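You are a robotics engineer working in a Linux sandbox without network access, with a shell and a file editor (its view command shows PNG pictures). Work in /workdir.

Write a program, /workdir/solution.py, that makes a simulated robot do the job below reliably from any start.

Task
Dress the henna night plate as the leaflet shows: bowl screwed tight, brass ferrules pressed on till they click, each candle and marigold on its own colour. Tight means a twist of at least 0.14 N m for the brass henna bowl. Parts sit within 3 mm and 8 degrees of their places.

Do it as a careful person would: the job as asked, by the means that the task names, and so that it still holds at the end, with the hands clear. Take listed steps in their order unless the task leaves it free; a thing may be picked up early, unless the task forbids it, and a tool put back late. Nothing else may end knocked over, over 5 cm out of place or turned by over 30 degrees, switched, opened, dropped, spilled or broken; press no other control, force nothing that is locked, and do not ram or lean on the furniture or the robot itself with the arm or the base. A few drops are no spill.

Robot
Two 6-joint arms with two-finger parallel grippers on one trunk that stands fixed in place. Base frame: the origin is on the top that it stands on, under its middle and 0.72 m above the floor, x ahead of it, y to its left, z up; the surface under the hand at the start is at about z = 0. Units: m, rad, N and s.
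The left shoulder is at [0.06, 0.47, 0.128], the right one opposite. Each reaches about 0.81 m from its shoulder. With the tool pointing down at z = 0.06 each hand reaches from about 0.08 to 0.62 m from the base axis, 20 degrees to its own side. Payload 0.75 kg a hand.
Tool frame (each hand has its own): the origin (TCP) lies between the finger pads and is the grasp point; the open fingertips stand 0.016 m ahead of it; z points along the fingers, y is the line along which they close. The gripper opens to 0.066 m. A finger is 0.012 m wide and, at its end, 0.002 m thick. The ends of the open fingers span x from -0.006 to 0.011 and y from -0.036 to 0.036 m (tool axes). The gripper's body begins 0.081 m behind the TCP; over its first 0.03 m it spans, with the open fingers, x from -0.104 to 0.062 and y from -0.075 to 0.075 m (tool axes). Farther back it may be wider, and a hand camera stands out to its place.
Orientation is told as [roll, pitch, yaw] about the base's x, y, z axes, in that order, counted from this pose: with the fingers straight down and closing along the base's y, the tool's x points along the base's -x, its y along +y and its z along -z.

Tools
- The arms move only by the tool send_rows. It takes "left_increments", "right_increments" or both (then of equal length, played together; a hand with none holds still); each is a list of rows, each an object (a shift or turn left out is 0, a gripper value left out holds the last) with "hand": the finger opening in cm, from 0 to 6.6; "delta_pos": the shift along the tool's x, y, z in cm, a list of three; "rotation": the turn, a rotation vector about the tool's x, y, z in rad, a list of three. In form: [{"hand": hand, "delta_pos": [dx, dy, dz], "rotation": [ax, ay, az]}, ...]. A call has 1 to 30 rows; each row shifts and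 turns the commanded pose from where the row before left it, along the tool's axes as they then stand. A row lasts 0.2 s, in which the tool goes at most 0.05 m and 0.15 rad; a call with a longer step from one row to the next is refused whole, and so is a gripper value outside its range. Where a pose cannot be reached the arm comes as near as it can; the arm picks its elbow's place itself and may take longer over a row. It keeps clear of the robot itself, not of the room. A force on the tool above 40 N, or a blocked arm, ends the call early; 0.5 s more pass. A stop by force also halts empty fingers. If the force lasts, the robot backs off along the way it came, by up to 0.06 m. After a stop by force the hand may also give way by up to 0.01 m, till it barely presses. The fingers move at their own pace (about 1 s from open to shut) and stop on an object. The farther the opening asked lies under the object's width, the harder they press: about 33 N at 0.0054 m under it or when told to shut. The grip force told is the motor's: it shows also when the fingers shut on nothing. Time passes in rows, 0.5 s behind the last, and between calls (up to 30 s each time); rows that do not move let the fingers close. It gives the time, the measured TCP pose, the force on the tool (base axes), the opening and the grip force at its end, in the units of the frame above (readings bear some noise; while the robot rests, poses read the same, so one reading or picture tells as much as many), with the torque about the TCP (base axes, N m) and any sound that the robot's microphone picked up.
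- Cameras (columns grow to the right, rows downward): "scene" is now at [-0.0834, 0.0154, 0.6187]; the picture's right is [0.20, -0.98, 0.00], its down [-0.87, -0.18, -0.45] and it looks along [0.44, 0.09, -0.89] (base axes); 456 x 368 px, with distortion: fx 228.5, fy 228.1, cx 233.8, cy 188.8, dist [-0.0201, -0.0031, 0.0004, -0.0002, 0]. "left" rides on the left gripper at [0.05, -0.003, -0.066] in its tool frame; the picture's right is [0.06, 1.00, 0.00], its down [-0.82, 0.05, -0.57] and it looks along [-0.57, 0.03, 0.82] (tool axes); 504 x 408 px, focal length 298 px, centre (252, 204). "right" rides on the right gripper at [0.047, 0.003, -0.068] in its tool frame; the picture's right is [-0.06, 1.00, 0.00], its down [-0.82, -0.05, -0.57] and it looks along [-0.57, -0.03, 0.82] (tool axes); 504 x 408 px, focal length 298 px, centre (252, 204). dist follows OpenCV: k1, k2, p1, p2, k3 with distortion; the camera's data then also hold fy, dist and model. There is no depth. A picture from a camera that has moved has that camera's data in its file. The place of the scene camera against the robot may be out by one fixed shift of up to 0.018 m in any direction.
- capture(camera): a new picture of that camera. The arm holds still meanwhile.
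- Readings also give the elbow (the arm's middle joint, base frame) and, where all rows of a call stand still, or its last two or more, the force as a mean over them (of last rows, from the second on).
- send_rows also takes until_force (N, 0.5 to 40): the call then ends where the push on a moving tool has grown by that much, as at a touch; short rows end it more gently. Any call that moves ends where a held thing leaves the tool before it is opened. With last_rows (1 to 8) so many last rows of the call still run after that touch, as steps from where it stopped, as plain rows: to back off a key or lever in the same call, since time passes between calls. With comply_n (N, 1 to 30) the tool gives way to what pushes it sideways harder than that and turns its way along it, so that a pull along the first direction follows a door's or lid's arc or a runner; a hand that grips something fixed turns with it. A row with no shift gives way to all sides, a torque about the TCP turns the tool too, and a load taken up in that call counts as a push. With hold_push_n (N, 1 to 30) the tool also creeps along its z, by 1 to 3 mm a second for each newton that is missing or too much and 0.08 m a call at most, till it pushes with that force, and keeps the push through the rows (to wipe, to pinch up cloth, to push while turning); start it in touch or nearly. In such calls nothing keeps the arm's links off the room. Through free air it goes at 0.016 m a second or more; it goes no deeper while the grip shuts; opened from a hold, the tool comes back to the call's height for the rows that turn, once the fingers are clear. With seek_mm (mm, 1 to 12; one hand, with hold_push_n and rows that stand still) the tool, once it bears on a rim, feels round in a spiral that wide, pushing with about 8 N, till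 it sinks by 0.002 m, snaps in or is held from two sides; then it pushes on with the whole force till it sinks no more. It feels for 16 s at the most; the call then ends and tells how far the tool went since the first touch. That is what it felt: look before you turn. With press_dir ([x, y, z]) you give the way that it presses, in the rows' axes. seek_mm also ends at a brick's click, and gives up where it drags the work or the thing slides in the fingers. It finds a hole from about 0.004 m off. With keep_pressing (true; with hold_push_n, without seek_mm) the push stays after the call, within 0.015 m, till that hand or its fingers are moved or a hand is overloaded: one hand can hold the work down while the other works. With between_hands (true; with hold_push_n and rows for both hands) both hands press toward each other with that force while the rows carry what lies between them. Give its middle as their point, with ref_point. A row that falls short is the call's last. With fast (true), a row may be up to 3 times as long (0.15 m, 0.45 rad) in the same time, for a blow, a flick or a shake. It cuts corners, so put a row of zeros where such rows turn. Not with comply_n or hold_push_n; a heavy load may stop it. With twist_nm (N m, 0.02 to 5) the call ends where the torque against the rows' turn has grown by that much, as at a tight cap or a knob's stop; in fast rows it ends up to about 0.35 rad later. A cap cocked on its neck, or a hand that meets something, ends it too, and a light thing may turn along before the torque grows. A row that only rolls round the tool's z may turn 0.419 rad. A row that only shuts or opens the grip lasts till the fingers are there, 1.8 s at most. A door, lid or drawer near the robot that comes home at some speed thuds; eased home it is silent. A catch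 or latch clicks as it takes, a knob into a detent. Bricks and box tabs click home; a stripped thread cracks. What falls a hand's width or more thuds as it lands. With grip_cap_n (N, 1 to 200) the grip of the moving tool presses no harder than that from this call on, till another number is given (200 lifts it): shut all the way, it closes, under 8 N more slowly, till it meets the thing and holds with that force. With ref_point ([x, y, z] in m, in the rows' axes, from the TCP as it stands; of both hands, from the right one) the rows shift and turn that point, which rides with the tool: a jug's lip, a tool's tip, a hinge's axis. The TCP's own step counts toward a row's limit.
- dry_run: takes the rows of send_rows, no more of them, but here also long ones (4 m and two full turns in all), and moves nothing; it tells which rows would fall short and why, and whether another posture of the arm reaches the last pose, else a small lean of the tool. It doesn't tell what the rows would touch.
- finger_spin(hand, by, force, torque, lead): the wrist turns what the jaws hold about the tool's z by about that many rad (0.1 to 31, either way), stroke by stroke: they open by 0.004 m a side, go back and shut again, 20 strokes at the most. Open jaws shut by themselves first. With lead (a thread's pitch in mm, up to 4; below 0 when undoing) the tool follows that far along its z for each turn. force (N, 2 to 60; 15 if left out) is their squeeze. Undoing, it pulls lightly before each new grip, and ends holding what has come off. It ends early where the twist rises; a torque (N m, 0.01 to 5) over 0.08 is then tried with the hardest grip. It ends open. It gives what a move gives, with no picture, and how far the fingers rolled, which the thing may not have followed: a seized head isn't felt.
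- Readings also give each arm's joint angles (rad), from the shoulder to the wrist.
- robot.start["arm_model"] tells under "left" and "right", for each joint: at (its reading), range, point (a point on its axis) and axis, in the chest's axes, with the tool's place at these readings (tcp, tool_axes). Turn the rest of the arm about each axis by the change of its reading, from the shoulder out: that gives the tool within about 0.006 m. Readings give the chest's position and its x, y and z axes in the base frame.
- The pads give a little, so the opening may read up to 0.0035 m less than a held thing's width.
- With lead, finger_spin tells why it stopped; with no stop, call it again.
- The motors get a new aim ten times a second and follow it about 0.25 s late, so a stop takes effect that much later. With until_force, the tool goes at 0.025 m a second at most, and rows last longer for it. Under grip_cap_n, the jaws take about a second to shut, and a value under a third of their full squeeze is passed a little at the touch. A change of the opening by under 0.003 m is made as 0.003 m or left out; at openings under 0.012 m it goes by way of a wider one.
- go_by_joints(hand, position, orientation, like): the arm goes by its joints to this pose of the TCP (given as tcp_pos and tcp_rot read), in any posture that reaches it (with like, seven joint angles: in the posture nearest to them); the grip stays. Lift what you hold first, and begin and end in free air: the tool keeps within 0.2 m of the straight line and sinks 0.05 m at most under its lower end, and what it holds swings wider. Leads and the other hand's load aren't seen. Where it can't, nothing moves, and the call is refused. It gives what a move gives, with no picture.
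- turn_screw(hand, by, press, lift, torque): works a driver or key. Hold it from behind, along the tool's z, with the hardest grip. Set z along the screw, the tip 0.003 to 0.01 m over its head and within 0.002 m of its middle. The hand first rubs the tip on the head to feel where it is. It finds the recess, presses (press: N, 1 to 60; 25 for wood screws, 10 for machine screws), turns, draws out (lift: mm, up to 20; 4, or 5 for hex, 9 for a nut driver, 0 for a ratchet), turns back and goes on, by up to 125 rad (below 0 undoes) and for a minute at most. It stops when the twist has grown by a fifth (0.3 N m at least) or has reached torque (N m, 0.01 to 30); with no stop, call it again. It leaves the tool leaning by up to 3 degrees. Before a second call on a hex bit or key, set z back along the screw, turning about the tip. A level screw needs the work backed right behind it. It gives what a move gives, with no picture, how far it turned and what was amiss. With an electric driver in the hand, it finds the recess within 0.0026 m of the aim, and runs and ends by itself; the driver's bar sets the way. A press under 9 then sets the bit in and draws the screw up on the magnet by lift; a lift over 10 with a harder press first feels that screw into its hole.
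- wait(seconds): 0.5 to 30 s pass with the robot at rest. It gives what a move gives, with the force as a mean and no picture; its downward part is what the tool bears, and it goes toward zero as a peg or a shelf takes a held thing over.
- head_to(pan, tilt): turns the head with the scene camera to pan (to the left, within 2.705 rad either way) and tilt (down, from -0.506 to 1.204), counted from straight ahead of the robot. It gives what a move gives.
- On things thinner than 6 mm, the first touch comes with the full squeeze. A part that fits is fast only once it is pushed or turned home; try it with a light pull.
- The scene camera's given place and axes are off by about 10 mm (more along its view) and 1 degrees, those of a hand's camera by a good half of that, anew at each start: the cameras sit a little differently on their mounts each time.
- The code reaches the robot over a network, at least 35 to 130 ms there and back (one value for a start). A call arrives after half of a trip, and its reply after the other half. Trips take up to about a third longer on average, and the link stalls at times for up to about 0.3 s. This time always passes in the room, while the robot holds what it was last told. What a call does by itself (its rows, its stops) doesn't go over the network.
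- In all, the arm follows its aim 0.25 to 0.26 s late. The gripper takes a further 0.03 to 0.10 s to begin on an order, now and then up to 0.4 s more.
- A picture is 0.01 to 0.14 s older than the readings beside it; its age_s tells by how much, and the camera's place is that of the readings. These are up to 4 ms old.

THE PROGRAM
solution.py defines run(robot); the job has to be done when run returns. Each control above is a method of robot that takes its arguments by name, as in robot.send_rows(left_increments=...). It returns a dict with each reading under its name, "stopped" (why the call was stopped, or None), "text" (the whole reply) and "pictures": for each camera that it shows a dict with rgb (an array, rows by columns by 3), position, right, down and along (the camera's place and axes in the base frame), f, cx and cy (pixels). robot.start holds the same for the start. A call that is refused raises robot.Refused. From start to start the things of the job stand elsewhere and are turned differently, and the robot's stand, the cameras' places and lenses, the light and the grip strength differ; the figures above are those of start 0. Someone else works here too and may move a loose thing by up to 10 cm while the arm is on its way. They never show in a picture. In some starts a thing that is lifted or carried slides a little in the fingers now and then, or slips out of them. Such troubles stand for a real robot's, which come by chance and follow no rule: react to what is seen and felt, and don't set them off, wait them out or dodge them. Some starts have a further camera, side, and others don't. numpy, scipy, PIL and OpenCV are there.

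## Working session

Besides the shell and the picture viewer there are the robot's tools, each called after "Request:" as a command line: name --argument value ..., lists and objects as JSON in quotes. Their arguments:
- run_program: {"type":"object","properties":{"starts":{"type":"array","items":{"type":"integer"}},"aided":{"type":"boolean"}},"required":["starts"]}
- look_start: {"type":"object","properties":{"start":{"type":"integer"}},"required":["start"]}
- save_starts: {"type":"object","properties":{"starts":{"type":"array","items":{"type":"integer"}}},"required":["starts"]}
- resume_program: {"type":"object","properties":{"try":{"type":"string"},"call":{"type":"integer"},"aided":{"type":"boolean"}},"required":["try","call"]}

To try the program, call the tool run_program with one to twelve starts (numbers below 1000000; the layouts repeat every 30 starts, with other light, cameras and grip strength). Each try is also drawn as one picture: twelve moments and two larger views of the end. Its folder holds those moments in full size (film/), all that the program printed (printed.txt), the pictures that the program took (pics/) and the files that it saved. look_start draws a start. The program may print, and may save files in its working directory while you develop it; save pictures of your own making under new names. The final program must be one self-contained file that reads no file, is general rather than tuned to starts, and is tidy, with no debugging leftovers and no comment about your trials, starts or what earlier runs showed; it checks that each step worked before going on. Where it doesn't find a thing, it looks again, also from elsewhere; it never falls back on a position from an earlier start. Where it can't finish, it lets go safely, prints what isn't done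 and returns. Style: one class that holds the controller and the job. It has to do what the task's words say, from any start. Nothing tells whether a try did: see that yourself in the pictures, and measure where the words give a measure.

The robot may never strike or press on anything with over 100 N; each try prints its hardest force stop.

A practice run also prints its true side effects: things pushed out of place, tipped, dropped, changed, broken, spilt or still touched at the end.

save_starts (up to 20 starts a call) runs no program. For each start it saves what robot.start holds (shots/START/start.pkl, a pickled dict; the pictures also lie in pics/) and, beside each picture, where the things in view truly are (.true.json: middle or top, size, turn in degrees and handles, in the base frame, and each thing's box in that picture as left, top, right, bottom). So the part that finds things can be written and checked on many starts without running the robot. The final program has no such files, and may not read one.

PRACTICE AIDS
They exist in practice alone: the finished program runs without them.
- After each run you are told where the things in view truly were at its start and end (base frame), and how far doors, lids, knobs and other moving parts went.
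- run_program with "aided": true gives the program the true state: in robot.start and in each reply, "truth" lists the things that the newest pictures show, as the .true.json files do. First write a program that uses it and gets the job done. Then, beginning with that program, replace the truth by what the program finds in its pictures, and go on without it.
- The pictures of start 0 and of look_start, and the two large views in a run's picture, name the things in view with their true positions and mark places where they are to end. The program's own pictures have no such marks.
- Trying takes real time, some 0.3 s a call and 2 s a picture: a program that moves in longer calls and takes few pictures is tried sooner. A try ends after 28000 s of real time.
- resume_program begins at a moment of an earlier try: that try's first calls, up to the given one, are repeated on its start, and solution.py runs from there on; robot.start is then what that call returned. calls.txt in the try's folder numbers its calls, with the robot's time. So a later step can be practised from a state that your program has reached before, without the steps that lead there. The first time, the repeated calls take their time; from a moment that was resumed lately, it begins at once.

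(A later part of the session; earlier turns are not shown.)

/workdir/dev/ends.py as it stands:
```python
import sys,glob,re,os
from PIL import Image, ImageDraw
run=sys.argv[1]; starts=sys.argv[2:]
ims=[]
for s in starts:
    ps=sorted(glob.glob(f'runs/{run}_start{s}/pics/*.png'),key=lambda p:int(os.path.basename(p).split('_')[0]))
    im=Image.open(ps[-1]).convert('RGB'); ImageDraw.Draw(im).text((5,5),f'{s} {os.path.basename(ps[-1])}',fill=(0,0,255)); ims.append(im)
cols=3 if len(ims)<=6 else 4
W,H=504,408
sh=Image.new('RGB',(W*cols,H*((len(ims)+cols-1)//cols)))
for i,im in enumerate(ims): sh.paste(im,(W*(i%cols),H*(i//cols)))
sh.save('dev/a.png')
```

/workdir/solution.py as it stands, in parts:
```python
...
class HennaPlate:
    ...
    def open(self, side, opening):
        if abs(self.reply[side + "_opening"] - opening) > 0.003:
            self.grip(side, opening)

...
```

Request:
run_program --starts '[70,71,72,73,74,75,76,77,78,79]' --aided false

```text
start 70: the program ran to its end; ended at 1309 s after 887 calls; force stops 0; side effects: none; picture: runs/041_start70/film.png
truly, at the start (base frame, m): henna night plate middle [0.276, 0.019, 0.011], turned -171.0 degrees; candle middle [0.385, -0.195, 0.039], turned 180.0 degrees; plastic marigold middle [0.23, 0.399, 0.018], turned 12.0 degrees; candle middle [0.445, -0.195, 0.039], turned 180.0 degrees; plastic marigold middle [0.111, 0.231, 0.018], turned -156.0 degrees; candle middle [0.385, -0.255, 0.039], turned 180.0 degrees; plastic marigold middle [0.172, 0.219, 0.018], turned 15.0 degrees; candle middle [0.445, -0.255, 0.039], turned 180.0 degrees; plastic marigold middle [0.447, 0.222, 0.018], turned -174.0 degrees; brass henna bowl middle [0.427, 0.302, 0.025], turned -159.0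 degrees; candle ferrule middle [0.218, -0.194, 0.013], turned 64.0 degrees; candle ferrule middle [0.471, -0.361, 0.013], turned -104.0 degrees; candle ferrule middle [0.297, -0.218, 0.013], turned -177.0 degrees; candle ferrule middle [0.277, -0.279, 0.013], turned -57.0 degrees; leaflet middle [0.617, 0.038, 0.133], turned -88.0 degrees; lac bangle middle [0.32, -0.445, 0.006], turned -90.0 degrees
truly, at the end (base frame, m): henna night plate middle [0.277, 0.016, 0.011], turned -172.0 degrees; candle middle [0.226, -0.053, 0.058], turned -152.0 degrees; plastic marigold middle [0.19, 0.004, 0.024], turned -75.0 degrees; candle middle [0.208, 0.068, 0.058], turned -132.0 degrees; plastic marigold middle [0.289, -0.071, 0.024], turned -134.0 degrees; candle middle [0.329, 0.085, 0.058], turned -104.0 degrees; plastic marigold middle [0.364, 0.028, 0.024], turned -117.0 degrees; candle middle [0.346, -0.035, 0.058], turned -152.0 degrees; plastic marigold middle [0.265, 0.103, 0.024], turned 73.0 degrees; brass henna bowl middle [0.277, 0.016, 0.029], turned 169.0 degrees; candle ferrule middle [0.208, 0.068, 0.021], turned 28.0 degrees; candle ferrule middle [0.329, 0.085, 0.021], turned -53.0 degrees; candle ferrule middle [0.225, -0.053, 0.021], turned -63.0 degrees; candle ferrule middle [0.346, -0.035, 0.021], turned -29.0 degrees; lac bangle middle [0.32, -0.445, 0.006], turned -90.0 degrees; lac bangle middle [0.225, -0.445, 0.006], turned -90.0 degrees
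Trying again: the ferrule isn't where it was
The plate is dressed.

start 71: the program ran to its end; ended at 1561 s after 1033 calls; force stops 0; side effects: none; picture: runs/041_start71/film.png
truly, at the start (base frame, m): henna night plate middle [0.305, 0.125, 0.011], turned -90.0 degrees; candle middle [0.385, -0.095, 0.039], turned 180.0 degrees; plastic marigold middle [0.043, 0.315, 0.018], turned 53.0 degrees; candle middle [0.445, -0.095, 0.039], turned 180.0 degrees; plastic marigold middle [0.125, 0.227, 0.018], turned -117.0 degrees; candle middle [0.385, -0.155, 0.039], turned 180.0 degrees; plastic marigold middle [0.31, 0.493, 0.018], turned 15.0 degrees; brass henna bowl middle [0.431, 0.327, 0.025], turned -94.0 degrees; candle ferrule middle [0.267, -0.192, 0.013], turned -74.0 degrees; candle ferrule middle [0.276, -0.052, 0.013], turned 143.0 degrees; candle ferrule middle [0.134, 0.045, 0.013], turned 145.0 degrees; candle ferrule middle [0.564, -0.146, 0.013], turned 62.0 degrees; leaflet middle [0.617, 0.123, 0.133], turned -87.0 degrees; lac bangle middle [0.32, -0.345, 0.006], turned -90.0 degrees; lac bangle middle [0.225, -0.345, 0.006], turned -90.0 degrees
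truly, at the end (base frame, m): henna night plate middle [0.301, 0.131, 0.011], turned -92.0 degrees; candle middle [0.242, 0.195, 0.058], turned -158.0 degrees; plastic marigold middle [0.297, 0.044, 0.024], turned 80.0 degrees; candle middle [0.237, 0.073, 0.058], turned -152.0 degrees; plastic marigold middle [0.213, 0.135, 0.024], turned -91.0 degrees; candle middle [0.359, 0.068, 0.058], turned -172.0 degrees; plastic marigold middle [0.305, 0.219, 0.024], turned -46.0 degrees; candle middle [0.364, 0.19, 0.058], turned -119.0 degrees; plastic marigold middle [0.389, 0.127, 0.024], turned 0.0 degrees; brass henna bowl middle [0.301, 0.131, 0.029], turned -53.0 degrees; candle ferrule middle [0.242, 0.195, 0.021], turned -81.0 degrees; candle ferrule middle [0.359, 0.068, 0.021], turned 43.0 degrees; candle ferrule middle [0.364, 0.19, 0.021], turned 91.0 degrees; candle ferrule middle [0.237, 0.073, 0.021], turned 129.0 degrees; kara bangle middle [0.32, -0.44, 0.008], turned -90.0 degrees; lac bangle middle [0.225, -0.44, 0.006], turned -90.0 degrees
Trying again: stopped in row 5 (left hand): the held thing left the tool; the commanded pose is now the measured one
Trying again: stopped in row 5 (left hand): the held thing left the tool; the commanded pose is now the measured one
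Trying again: stopped in row 5 (right hand): the held thing left the tool; the commanded pose is now the measured one
The plate is dressed.

start 72: the program ran to its end; ended at 1455 s after 971 calls; force stops 0; side effects: none; picture: runs/041_start72/film.png
truly, at the start (base frame, m): henna night plate middle [0.264, 0.054, 0.011], turned -95.0 degrees; candle middle [0.385, -0.145, 0.039], turned 180.0 degrees; plastic marigold middle [0.305, 0.395, 0.018], turned 22.0 degrees; candle middle [0.445, -0.145, 0.039], turned 180.0 degrees; plastic marigold middle [0.44, 0.074, 0.018], turned -22.0 degrees; candle middle [0.385, -0.205, 0.039], turned 180.0 degrees; plastic marigold middle [0.369, 0.434, 0.018], turned 155.0 degrees; candle middle [0.445, -0.205, 0.039], turned 180.0 degrees; plastic marigold middle [0.431, 0.251, 0.018], turned 114.0 degrees; brass henna bowl middle [0.145, 0.272, 0.025], turned 132.0 degrees; candle ferrule middle [0.143, -0.201, 0.013], turned 83.0 degrees; candle ferrule middle [0.335, -0.326, 0.013], turned 10.0 degrees; candle ferrule middle [0.147, -0.272, 0.013], turned 113.0 degrees; candle ferrule middle [0.451, 0.004, 0.013], turned 177.0 degrees; leaflet middle [0.607, 0.13, 0.133], turned -91.0 degrees; lac bangle middle [0.32, -0.395, 0.006], turned -90.0 degrees
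truly, at the end (base frame, m): henna night plate middle [0.261, 0.047, 0.011], turned -95.0 degrees; candle middle [0.316, -0.019, 0.058], turned -164.0 degrees; plastic marigold middle [0.253, -0.04, 0.024], turned 125.0 degrees; candle middle [0.195, -0.008, 0.058], turned -145.0 degrees; plastic marigold middle [0.349, 0.039, 0.024], turned -178.0 degrees; candle middle [0.206, 0.113, 0.058], turned -156.0 degrees; plastic marigold middle [0.269, 0.134, 0.024], turned 115.0 degrees; candle middle [0.327, 0.102, 0.058], turned -105.0 degrees; plastic marigold middle [0.173, 0.056, 0.024], turned -172.0 degrees; brass henna bowl middle [0.261, 0.047, 0.029], turned 132.0 degrees; candle ferrule middle [0.327, 0.102, 0.021], turned -25.0 degrees; candle ferrule middle [0.316, -0.019, 0.021], turned 86.0 degrees; candle ferrule middle [0.206, 0.113, 0.021], turned -37.0 degrees; candle ferrule middle [0.195, -0.008, 0.021], turned 86.0 degrees; lac bangle middle [0.32, -0.395, 0.006], turned -90.0 degrees; lac bangle middle [0.225, -0.395, 0.006], turned -90.0 degrees
Trying again: the ferrule isn't where it was
Trying again: stopped in row 9 (left hand): the held thing left the tool; the commanded pose is now the measured one
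The plate is dressed.

start 73: the program ran to its end; ended at 1277 s after 854 calls; force stops 0; side effects: none; picture: runs/041_start73/film.png
truly, at the start (base frame, m): henna night plate middle [0.286, -0.002, 0.011], turned -6.0 degrees; candle middle [0.385, -0.195, 0.039], turned 180.0 degrees; plastic marigold middle [0.372, 0.315, 0.018], turned -127.0 degrees; candle middle [0.445, -0.195, 0.039], turned 180.0 degrees; plastic marigold middle [0.224, 0.439, 0.018], turned 106.0 degrees; candle middle [0.385, -0.255, 0.039], turned 180.0 degrees; plastic marigold middle [0.256, 0.173, 0.018], turned 90.0 degrees; candle middle [0.445, -0.255, 0.039], turned 180.0 degrees; plastic marigold middle [0.463, 0.195, 0.018], turned -137.0 degrees; brass henna bowl middle [0.448, 0.303, 0.025], turned 164.0 degrees; candle ferrule middle [0.277, -0.227, 0.013], turned 164.0 degrees; candle ferrule middle [0.255, -0.168, 0.013], turned -177.0 degrees; candle ferrule middle [0.471, -0.078, 0.013], turned -92.0 degrees; candle ferrule middle [0.556, -0.232, 0.013], turned -161.0 degrees; leaflet middle [0.623, 0.102, 0.133], turned -90.0 degrees; lac bangle middle [0.32, -0.445, 0.006], turned -90.0 degrees
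truly, at the end (base frame, m): henna night plate middle [0.288, -0.009, 0.011], turned -6.0 degrees; candle middle [0.354, 0.046, 0.058], turned -120.0 degrees; plastic marigold middle [0.2, 0.0, 0.024], turned -53.0 degrees; candle middle [0.342, -0.076, 0.058], turned -146.0 degrees; plastic marigold middle [0.279, -0.096, 0.024], turned -14.0 degrees; candle middle [0.221, -0.063, 0.058], turned -146.0 degrees; plastic marigold middle [0.375, -0.018, 0.024], turned 154.0 degrees; candle middle [0.233, 0.058, 0.058], turned -141.0 degrees; plastic marigold middle [0.297, 0.079, 0.024], turned -162.0 degrees; brass henna bowl middle [0.288, -0.009, 0.029], turned 123.0 degrees; candle ferrule middle [0.342, -0.075, 0.021], turned -67.0 degrees; candle ferrule middle [0.354, 0.046, 0.021], turned -59.0 degrees; candle ferrule middle [0.234, 0.058, 0.021], turned -86.0 degrees; candle ferrule middle [0.221, -0.063, 0.021], turned 24.0 degrees; lac bangle middle [0.32, -0.445, 0.006], turned -90.0 degrees; lac bangle middle [0.225, -0.445, 0.006], turned -90.0 degrees
Trying again: the ferrule can't be put there in this grip
The plate is dressed.

start 74: the program ran to its end; ended at 1515 s after 978 calls; force stops 0; side effects: none; picture: runs/041_start74/film.png
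truly, at the start (base frame, m): henna night plate middle [0.312, 0.027, 0.011], turned -86.0 degrees; candle middle [0.385, -0.195, 0.039], turned 180.0 degrees; plastic marigold middle [0.125, -0.044, 0.018], turned -50.0 degrees; candle middle [0.445, -0.195, 0.039], turned 180.0 degrees; plastic marigold middle [0.368, 0.387, 0.018], turned -142.0 degrees; candle middle [0.385, -0.255, 0.039], turned 180.0 degrees; plastic marigold middle [0.122, 0.191, 0.018], turned 146.0 degrees; candle middle [0.445, -0.255, 0.039], turned 180.0 degrees; plastic marigold middle [0.372, 0.312, 0.018], turned -98.0 degrees; brass henna bowl middle [0.491, 0.324, 0.025], turned -67.0 degrees; candle ferrule middle [0.418, -0.147, 0.013], turned -8.0 degrees; candle ferrule middle [0.367, -0.362, 0.013], turned 179.0 degrees; candle ferrule middle [0.111, -0.23, 0.013], turned 76.0 degrees; candle ferrule middle [0.229, -0.141, 0.013], turned -173.0 degrees; leaflet middle [0.601, 0.042, 0.133], turned -85.0 degrees; lac bangle middle [0.32, -0.445, 0.006], turned -90.0 degrees
truly, at the end (base frame, m): henna night plate middle [0.304, 0.034, 0.011], turned -86.0 degrees; candle middle [0.369, -0.023, 0.058], turned -141.0 degrees; plastic marigold middle [0.299, 0.122, 0.024], turned -23.0 degrees; candle middle [0.248, -0.031, 0.058], turned -146.0 degrees; plastic marigold middle [0.217, 0.028, 0.024], turned -174.0 degrees; candle middle [0.24, 0.091, 0.058], turned -145.0 degrees; plastic marigold middle [0.31, -0.054, 0.024], turned 150.0 degrees; candle middle [0.361, 0.099, 0.058], turned -107.0 degrees; plastic marigold middle [0.392, 0.04, 0.024], turned 36.0 degrees; brass henna bowl middle [0.304, 0.034, 0.029], turned -108.0 degrees; candle ferrule middle [0.248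, -0.031, 0.021], turned 72.0 degrees; candle ferrule middle [0.361, 0.099, 0.021], turned -15.0 degrees; candle ferrule middle [0.369, -0.023, 0.021], turned 151.0 degrees; candle ferrule middle [0.24, 0.091, 0.021], turned -146.0 degrees; lac bangle middle [0.32, -0.445, 0.006], turned -90.0 degrees; lac bangle middle [0.225, -0.445, 0.006], turned -90.0 degrees
Trying again: stopped in row 4 (right hand): the held thing left the tool; the commanded pose is now the measured one
The plate is dressed.

start 75: the program ran to its end; ended at 1300 s after 881 calls; force stops 0; side effects: none; picture: runs/041_start75/film.png
truly, at the start (base frame, m): henna night plate middle [0.226, 0.07, 0.011], turned 94.0 degrees; candle middle [0.385, -0.195, 0.039], turned 180.0 degrees; plastic marigold middle [0.414, 0.246, 0.018], turned 54.0 degrees; candle middle [0.445, -0.195, 0.039], turned 180.0 degrees; plastic marigold middle [0.117, 0.248, 0.018], turned -142.0 degrees; candle middle [0.385, -0.255, 0.039], turned 180.0 degrees; plastic marigold middle [0.348, 0.392, 0.018], turned 30.0 degrees; candle middle [0.445, -0.255, 0.039], turned 180.0 degrees; plastic marigold middle [0.404, 0.105, 0.018], turned -14.0 degrees; brass henna bowl middle [0.523, 0.294, 0.025], turned 62.0 degrees; candle ferrule middle [0.42, -0.013, 0.013], turned -118.0 degrees; candle ferrule middle [0.186, -0.163, 0.013], turned 27.0 degrees; candle ferrule middle [0.497, -0.351, 0.013], turned -147.0 degrees; candle ferrule middle [0.542, -0.277, 0.013], turned -144.0 degrees; leaflet middle [0.604, 0.025, 0.133], turned -90.0 degrees; lac bangle middle [0.32, -0.445, 0.006], turned -90.0 degrees
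truly, at the end (base frame, m): henna night plate middle [0.225, 0.069, 0.011], turned 94.0 degrees; candle middle [0.291, 0.013, 0.058], turned -154.0 degrees; plastic marigold middle [0.218, 0.157, 0.024], turned -61.0 degrees; candle middle [0.281, 0.135, 0.058], turned -168.0 degrees; plastic marigold middle [0.313, 0.076, 0.024], turned 43.0 degrees; candle middle [0.16, 0.125, 0.058], turned -141.0 degrees; plastic marigold middle [0.232, -0.019, 0.024], turned 24.0 degrees; candle middle [0.169, 0.004, 0.058], turned -131.0 degrees; plastic marigold middle [0.137, 0.062, 0.024], turned -14.0 degrees; brass henna bowl middle [0.225, 0.069, 0.029], turned 22.0 degrees; candle ferrule middle [0.169, 0.004, 0.021], turned -131.0 degrees; candle ferrule middle [0.16, 0.125, 0.021], turned 168.0 degrees; candle ferrule middle [0.281, 0.135, 0.021], turned -138.0 degrees; candle ferrule middle [0.29, 0.013, 0.021], turned -146.0 degrees; lac bangle middle [0.32, -0.445, 0.006], turned -90.0 degrees; lac bangle middle [0.225, -0.445, 0.006], turned -90.0 degrees
Trying again: the ferrule isn't where it was
The plate is dressed.

start 76: the program ran to its end; ended at 1426 s after 955 calls; force stops 0; side effects: none; picture: runs/041_start76/film.png
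truly, at the start (base frame, m): henna night plate middle [0.27, 0.01, 0.011], turned -93.0 degrees; candle middle [0.385, -0.195, 0.039], turned 180.0 degrees; plastic marigold middle [0.39, 0.198, 0.018], turned 92.0 degrees; candle middle [0.445, -0.195, 0.039], turned 180.0 degrees; plastic marigold middle [0.425, 0.371, 0.018], turned 123.0 degrees; candle middle [0.385, -0.255, 0.039], turned 180.0 degrees; plastic marigold middle [0.062, 0.198, 0.018], turned 176.0 degrees; candle middle [0.445, -0.255, 0.039], turned 180.0 degrees; plastic marigold middle [0.178, 0.38, 0.018], turned -134.0 degrees; brass henna bowl middle [0.281, 0.202, 0.025], turned 64.0 degrees; candle ferrule middle [0.255, -0.187, 0.013], turned -6.0 degrees; candle ferrule middle [0.122, -0.29, 0.013], turned -86.0 degrees; candle ferrule middle [0.318, -0.198, 0.013], turned -37.0 degrees; candle ferrule middle [0.59, -0.213, 0.013], turned 52.0 degrees; leaflet middle [0.601, 0.067, 0.133], turned -85.0 degrees; lac bangle middle [0.32, -0.445, 0.006], turned -90.0 degrees
truly, at the end (base frame, m): henna night plate middle [0.266, 0.011, 0.011], turned -92.0 degrees; candle middle [0.207, 0.074, 0.058], turned -162.0 degrees; plastic marigold middle [0.269, 0.099, 0.024], turned 73.0 degrees; candle middle [0.329, 0.07, 0.058], turned -63.0 degrees; plastic marigold middle [0.178, 0.015, 0.024], turned 85.0 degrees; candle middle [0.324, -0.052, 0.058], turned -157.0 degrees; plastic marigold middle [0.262, -0.077, 0.024], turned -176.0 degrees; candle middle [0.202, -0.047, 0.058], turned -137.0 degrees; plastic marigold middle [0.354, 0.007, 0.024], turned 0.0 degrees; brass henna bowl middle [0.266, 0.011, 0.029], turned 51.0 degrees; candle ferrule middle [0.329, 0.07, 0.021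], turned 61.0 degrees; candle ferrule middle [0.207, 0.074, 0.021], turned -108.0 degrees; candle ferrule middle [0.324, -0.052, 0.021], turned -128.0 degrees; candle ferrule middle [0.203, -0.047, 0.021], turned -180.0 degrees; lac bangle middle [0.32, -0.445, 0.006], turned -90.0 degrees; lac bangle middle [0.225, -0.445, 0.006], turned -90.0 degrees
The plate is dressed.

start 77: the program ran to its end; ended at 1609 s after 993 calls; force stops 0; side effects: none; picture: runs/041_start77/film.png
truly, at the start (base frame, m): henna night plate middle [0.305, 0.075, 0.011], turned -90.0 degrees; candle middle [0.385, -0.145, 0.039], turned 180.0 degrees; plastic marigold middle [0.142, 0.204, 0.018], turned -37.0 degrees; candle middle [0.445, -0.145, 0.039], turned 180.0 degrees; plastic marigold middle [0.187, 0.424, 0.018], turned 77.0 degrees; candle middle [0.385, -0.205, 0.039], turned 180.0 degrees; plastic marigold middle [0.152, 0.311, 0.018], turned 40.0 degrees; candle middle [0.445, -0.205, 0.039], turned 180.0 degrees; plastic marigold middle [0.126, 0.103, 0.018], turned 172.0 degrees; brass henna bowl middle [0.457, 0.323, 0.025], turned -150.0 degrees; candle ferrule middle [0.473, -0.054, 0.013], turned -32.0 degrees; candle ferrule middle [0.2, -0.164, 0.013], turned -61.0 degrees; candle ferrule middle [0.314, -0.092, 0.013], turned -60.0 degrees; candle ferrule middle [0.55, -0.267, 0.013], turned 139.0 degrees; leaflet middle [0.612, 0.043, 0.133], turned -92.0 degrees; lac bangle middle [0.32, -0.395, 0.006], turned -90.0 degrees
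truly, at the end (base frame, m): henna night plate middle [0.302, 0.075, 0.011], turned -93.0 degrees; candle middle [0.36, 0.012, 0.058], turned -168.0 degrees; plastic marigold middle [0.306, 0.163, 0.024], turned -101.0 degrees; candle middle [0.239, 0.018, 0.058], turned -146.0 degrees; plastic marigold middle [0.39, 0.072, 0.024], turned 44.0 degrees; candle middle [0.245, 0.139, 0.058], turned -118.0 degrees; plastic marigold middle [0.298, -0.013, 0.024], turned 112.0 degrees; candle middle [0.366, 0.133, 0.058], turned -113.0 degrees; plastic marigold middle [0.215, 0.08, 0.024], turned -120.0 degrees; brass henna bowl middle [0.302, 0.075, 0.029], turned 166.0 degrees; candle ferrule middle [0.245, 0.139, 0.021], turned 178.0 degrees; candle ferrule middle [0.36, 0.012, 0.021], turned -93.0 degrees; candle ferrule middle [0.239, 0.018, 0.021], turned -92.0 degrees; candle ferrule middle [0.366, 0.133, 0.021], turned 139.0 degrees; lac bangle middle [0.32, -0.395, 0.006], turned -90.0 degrees; lac bangle middle [0.225, -0.395, 0.006], turned -90.0 degrees
The plate is dressed.

start 78: the program ran to its end; ended at 1283 s after 892 calls; force stops 0; side effects: none; picture: runs/041_start78/film.png
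truly, at the start (base frame, m): henna night plate middle [0.33, 0.087, 0.011], turned -93.0 degrees; candle middle [0.385, -0.095, 0.039], turned 180.0 degrees; plastic marigold middle [0.297, 0.54, 0.018], turned -64.0 degrees; candle middle [0.445, -0.095, 0.039], turned 180.0 degrees; plastic marigold middle [0.101, 0.159, 0.018], turned 128.0 degrees; candle middle [0.385, -0.155, 0.039], turned 180.0 degrees; plastic marigold middle [0.351, 0.286, 0.018], turned 2.0 degrees; candle middle [0.445, -0.155, 0.039], turned 180.0 degrees; plastic marigold middle [0.385, 0.406, 0.018], turned -157.0 degrees; brass henna bowl middle [0.382, 0.486, 0.025], turned 106.0 degrees; candle ferrule middle [0.229, -0.092, 0.013], turned -128.0 degrees; candle ferrule middle [0.054, 0.062, 0.013], turned 176.0 degrees; candle ferrule middle [0.157, -0.184, 0.013], turned -172.0 degrees; candle ferrule middle [0.309, -0.164, 0.013], turned 12.0 degrees; leaflet middle [0.602, 0.103, 0.133], turned -92.0 degrees; lac bangle middle [0.32, -0.345, 0.006], turned -90.0 degrees
truly, at the end (base frame, m): henna night plate middle [0.331, 0.092, 0.011], turned -95.0 degrees; candle middle [0.275, 0.158, 0.058], turned -155.0 degrees; plastic marigold middle [0.338, 0.18, 0.024], turned 147.0 degrees; candle middle [0.396, 0.148, 0.058], turned 177.0 degrees; plastic marigold middle [0.418, 0.085, 0.024], turned 118.0 degrees; candle middle [0.386, 0.027, 0.058], turned -170.0 degrees; plastic marigold middle [0.323, 0.005, 0.024], turned 123.0 degrees; candle middle [0.265, 0.037, 0.058], turned -156.0 degrees; plastic marigold middle [0.243, 0.099, 0.024], turned -113.0 degrees; brass henna bowl middle [0.331, 0.092, 0.029], turned 45.0 degrees; candle ferrule middle [0.275,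 0.158, 0.021], turned 62.0 degrees; candle ferrule middle [0.386, 0.027, 0.021], turned -44.0 degrees; candle ferrule middle [0.396, 0.148, 0.021], turned -31.0 degrees; candle ferrule middle [0.265, 0.037, 0.021], turned -68.0 degrees; kara bangle middle [0.32, -0.44, 0.008], turned -90.0 degrees; lac bangle middle [0.225, -0.44, 0.006], turned -90.0 degrees
The plate is dressed.

start 79: the program ran to its end; ended at 1377 s after 950 calls; force stops 0; side effects: none; picture: runs/041_start79/film.png
truly, at the start (base frame, m): henna night plate middle [0.305, 0.118, 0.011], turned -89.0 degrees; candle middle [0.385, -0.095, 0.039], turned 180.0 degrees; plastic marigold middle [0.448, 0.293, 0.018], turned -68.0 degrees; candle middle [0.445, -0.095, 0.039], turned 180.0 degrees; plastic marigold middle [0.401, 0.526, 0.018], turned -154.0 degrees; candle middle [0.385, -0.155, 0.039], turned 180.0 degrees; plastic marigold middle [0.267, 0.487, 0.018], turned -96.0 degrees; brass henna bowl middle [0.365, 0.409, 0.025], turned 20.0 degrees; candle ferrule middle [0.229, -0.246, 0.013], turned 66.0 degrees; leaflet middle [0.608, 0.116, 0.133], turned -86.0 degrees; lac bangle middle [0.32, -0.345, 0.006], turned -90.0 degrees; lac bangle middle [0.225, -0.345, 0.006], turned -90.0 degrees; kara bangle middle [0.32, -0.44, 0.008], turned -90.0 degrees
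truly, at the end (base frame, m): henna night plate middle [0.301, 0.109, 0.011], turned -89.0 degrees; candle middle [0.362, 0.048, 0.058], turned -175.0 degrees; plastic marigold middle [0.3, 0.197, 0.024], turned -89.0 degrees; candle middle [0.361, 0.171, 0.058], turned 176.0 degrees; plastic marigold middle [0.389, 0.11, 0.024], turned -33.0 degrees; candle middle [0.239, 0.169, 0.058], turned -144.0 degrees; plastic marigold middle [0.302, 0.021, 0.024], turned 98.0 degrees; candle middle [0.241, 0.047, 0.058], turned -150.0 degrees; plastic marigold middle [0.213, 0.108, 0.024], turned 174.0 degrees; brass henna bowl middle [0.301, 0.109, 0.029], turned -25.0 degrees; candle ferrule middle [0.362, 0.049, 0.021], turned -17.0 degrees; candle ferrule middle [0.239, 0.169, 0.021], turned -139.0 degrees; candle ferrule middle [0.361, 0.17, 0.021], turned 82.0 degrees; candle ferrule middle [0.241, 0.047, 0.021], turned -70.0 degrees; kara bangle middle [0.32, -0.44, 0.008], turned -90.0 degrees; lac bangle middle [0.225, -0.44, 0.006], turned -90.0 degrees
The plate is dressed.
```

```bash
cd /workdir && cmp solution.py runs/041_start79/solution.py && echo "same file"; grep -nE "open\(['\"]|pickle|truth|import " solution.py; python3 - <<'E'
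import glob,os
from PIL import Image, ImageDraw
sh=Image.new('RGB',(5*400,2*400))
for i,s in enumerate(range(70,80)):
    f=sorted(glob.glob(f'runs/041_start{s}/film/*'))
    if i==0: print([os.path.basename(x) for x in f],[Image.open(x).size for x in f][-3:])
E
python3 dev/ends.py 041 70 71 72 73 74 75 76 77 78 79
```

```text
same file
2:import re
3:from contextlib import suppress
4:from itertools import product
5:from types import SimpleNamespace
7:import cv2
8:import numpy as np
9:from scipy.spatial.transform import Rotation
['00_0s.png', '01_39s.png', '02_89s.png', '03_135s.png', '04_209s.png', '05_290s.png', '06_460s.png', '07_631s.png', '08_780s.png', '09_910s.png', '10_1125s.png', '11_1309s.png'] [(640, 400), (640, 400), (640, 400)]
```

View /workdir/dev/a.png

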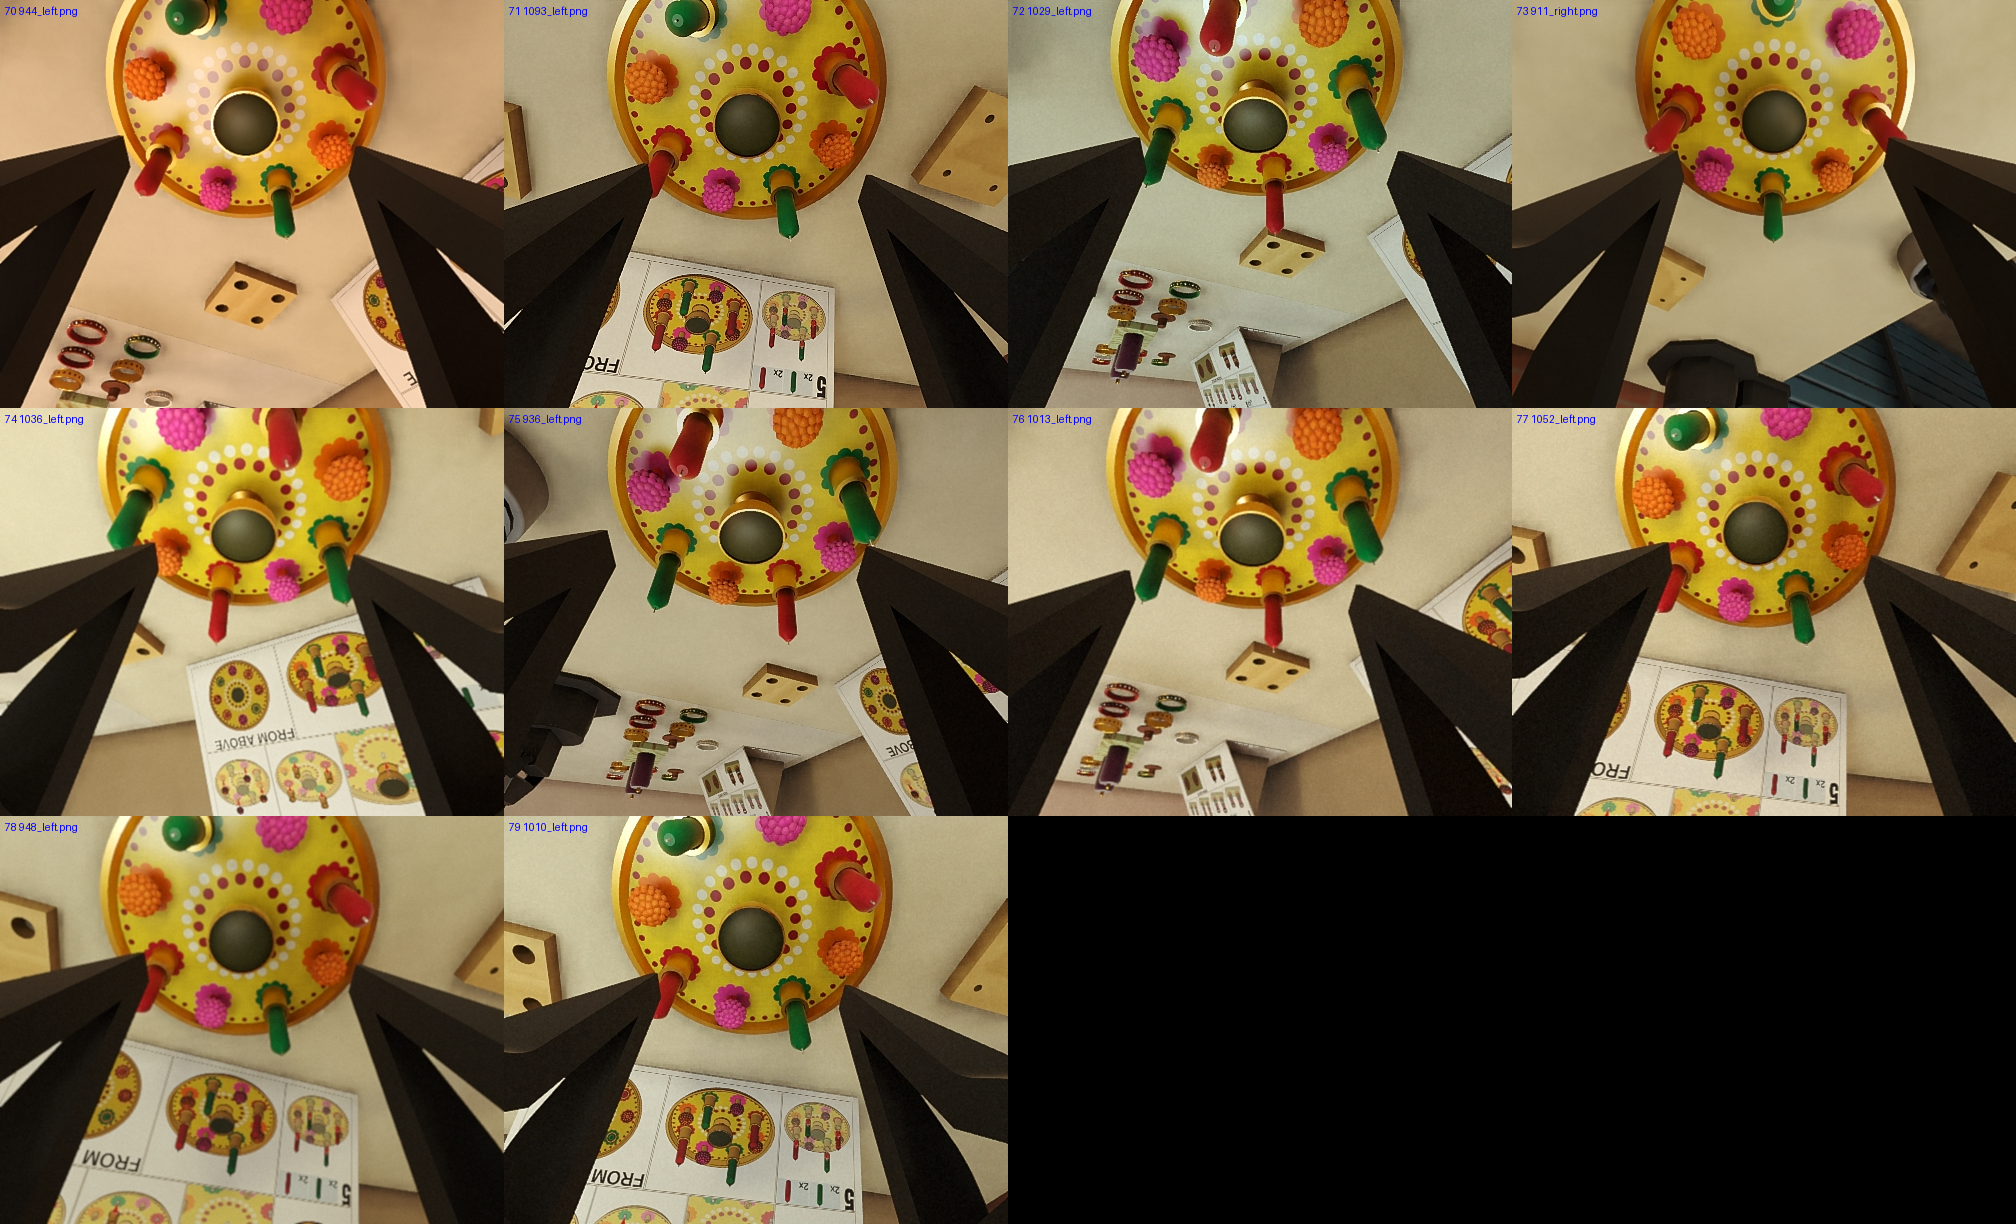

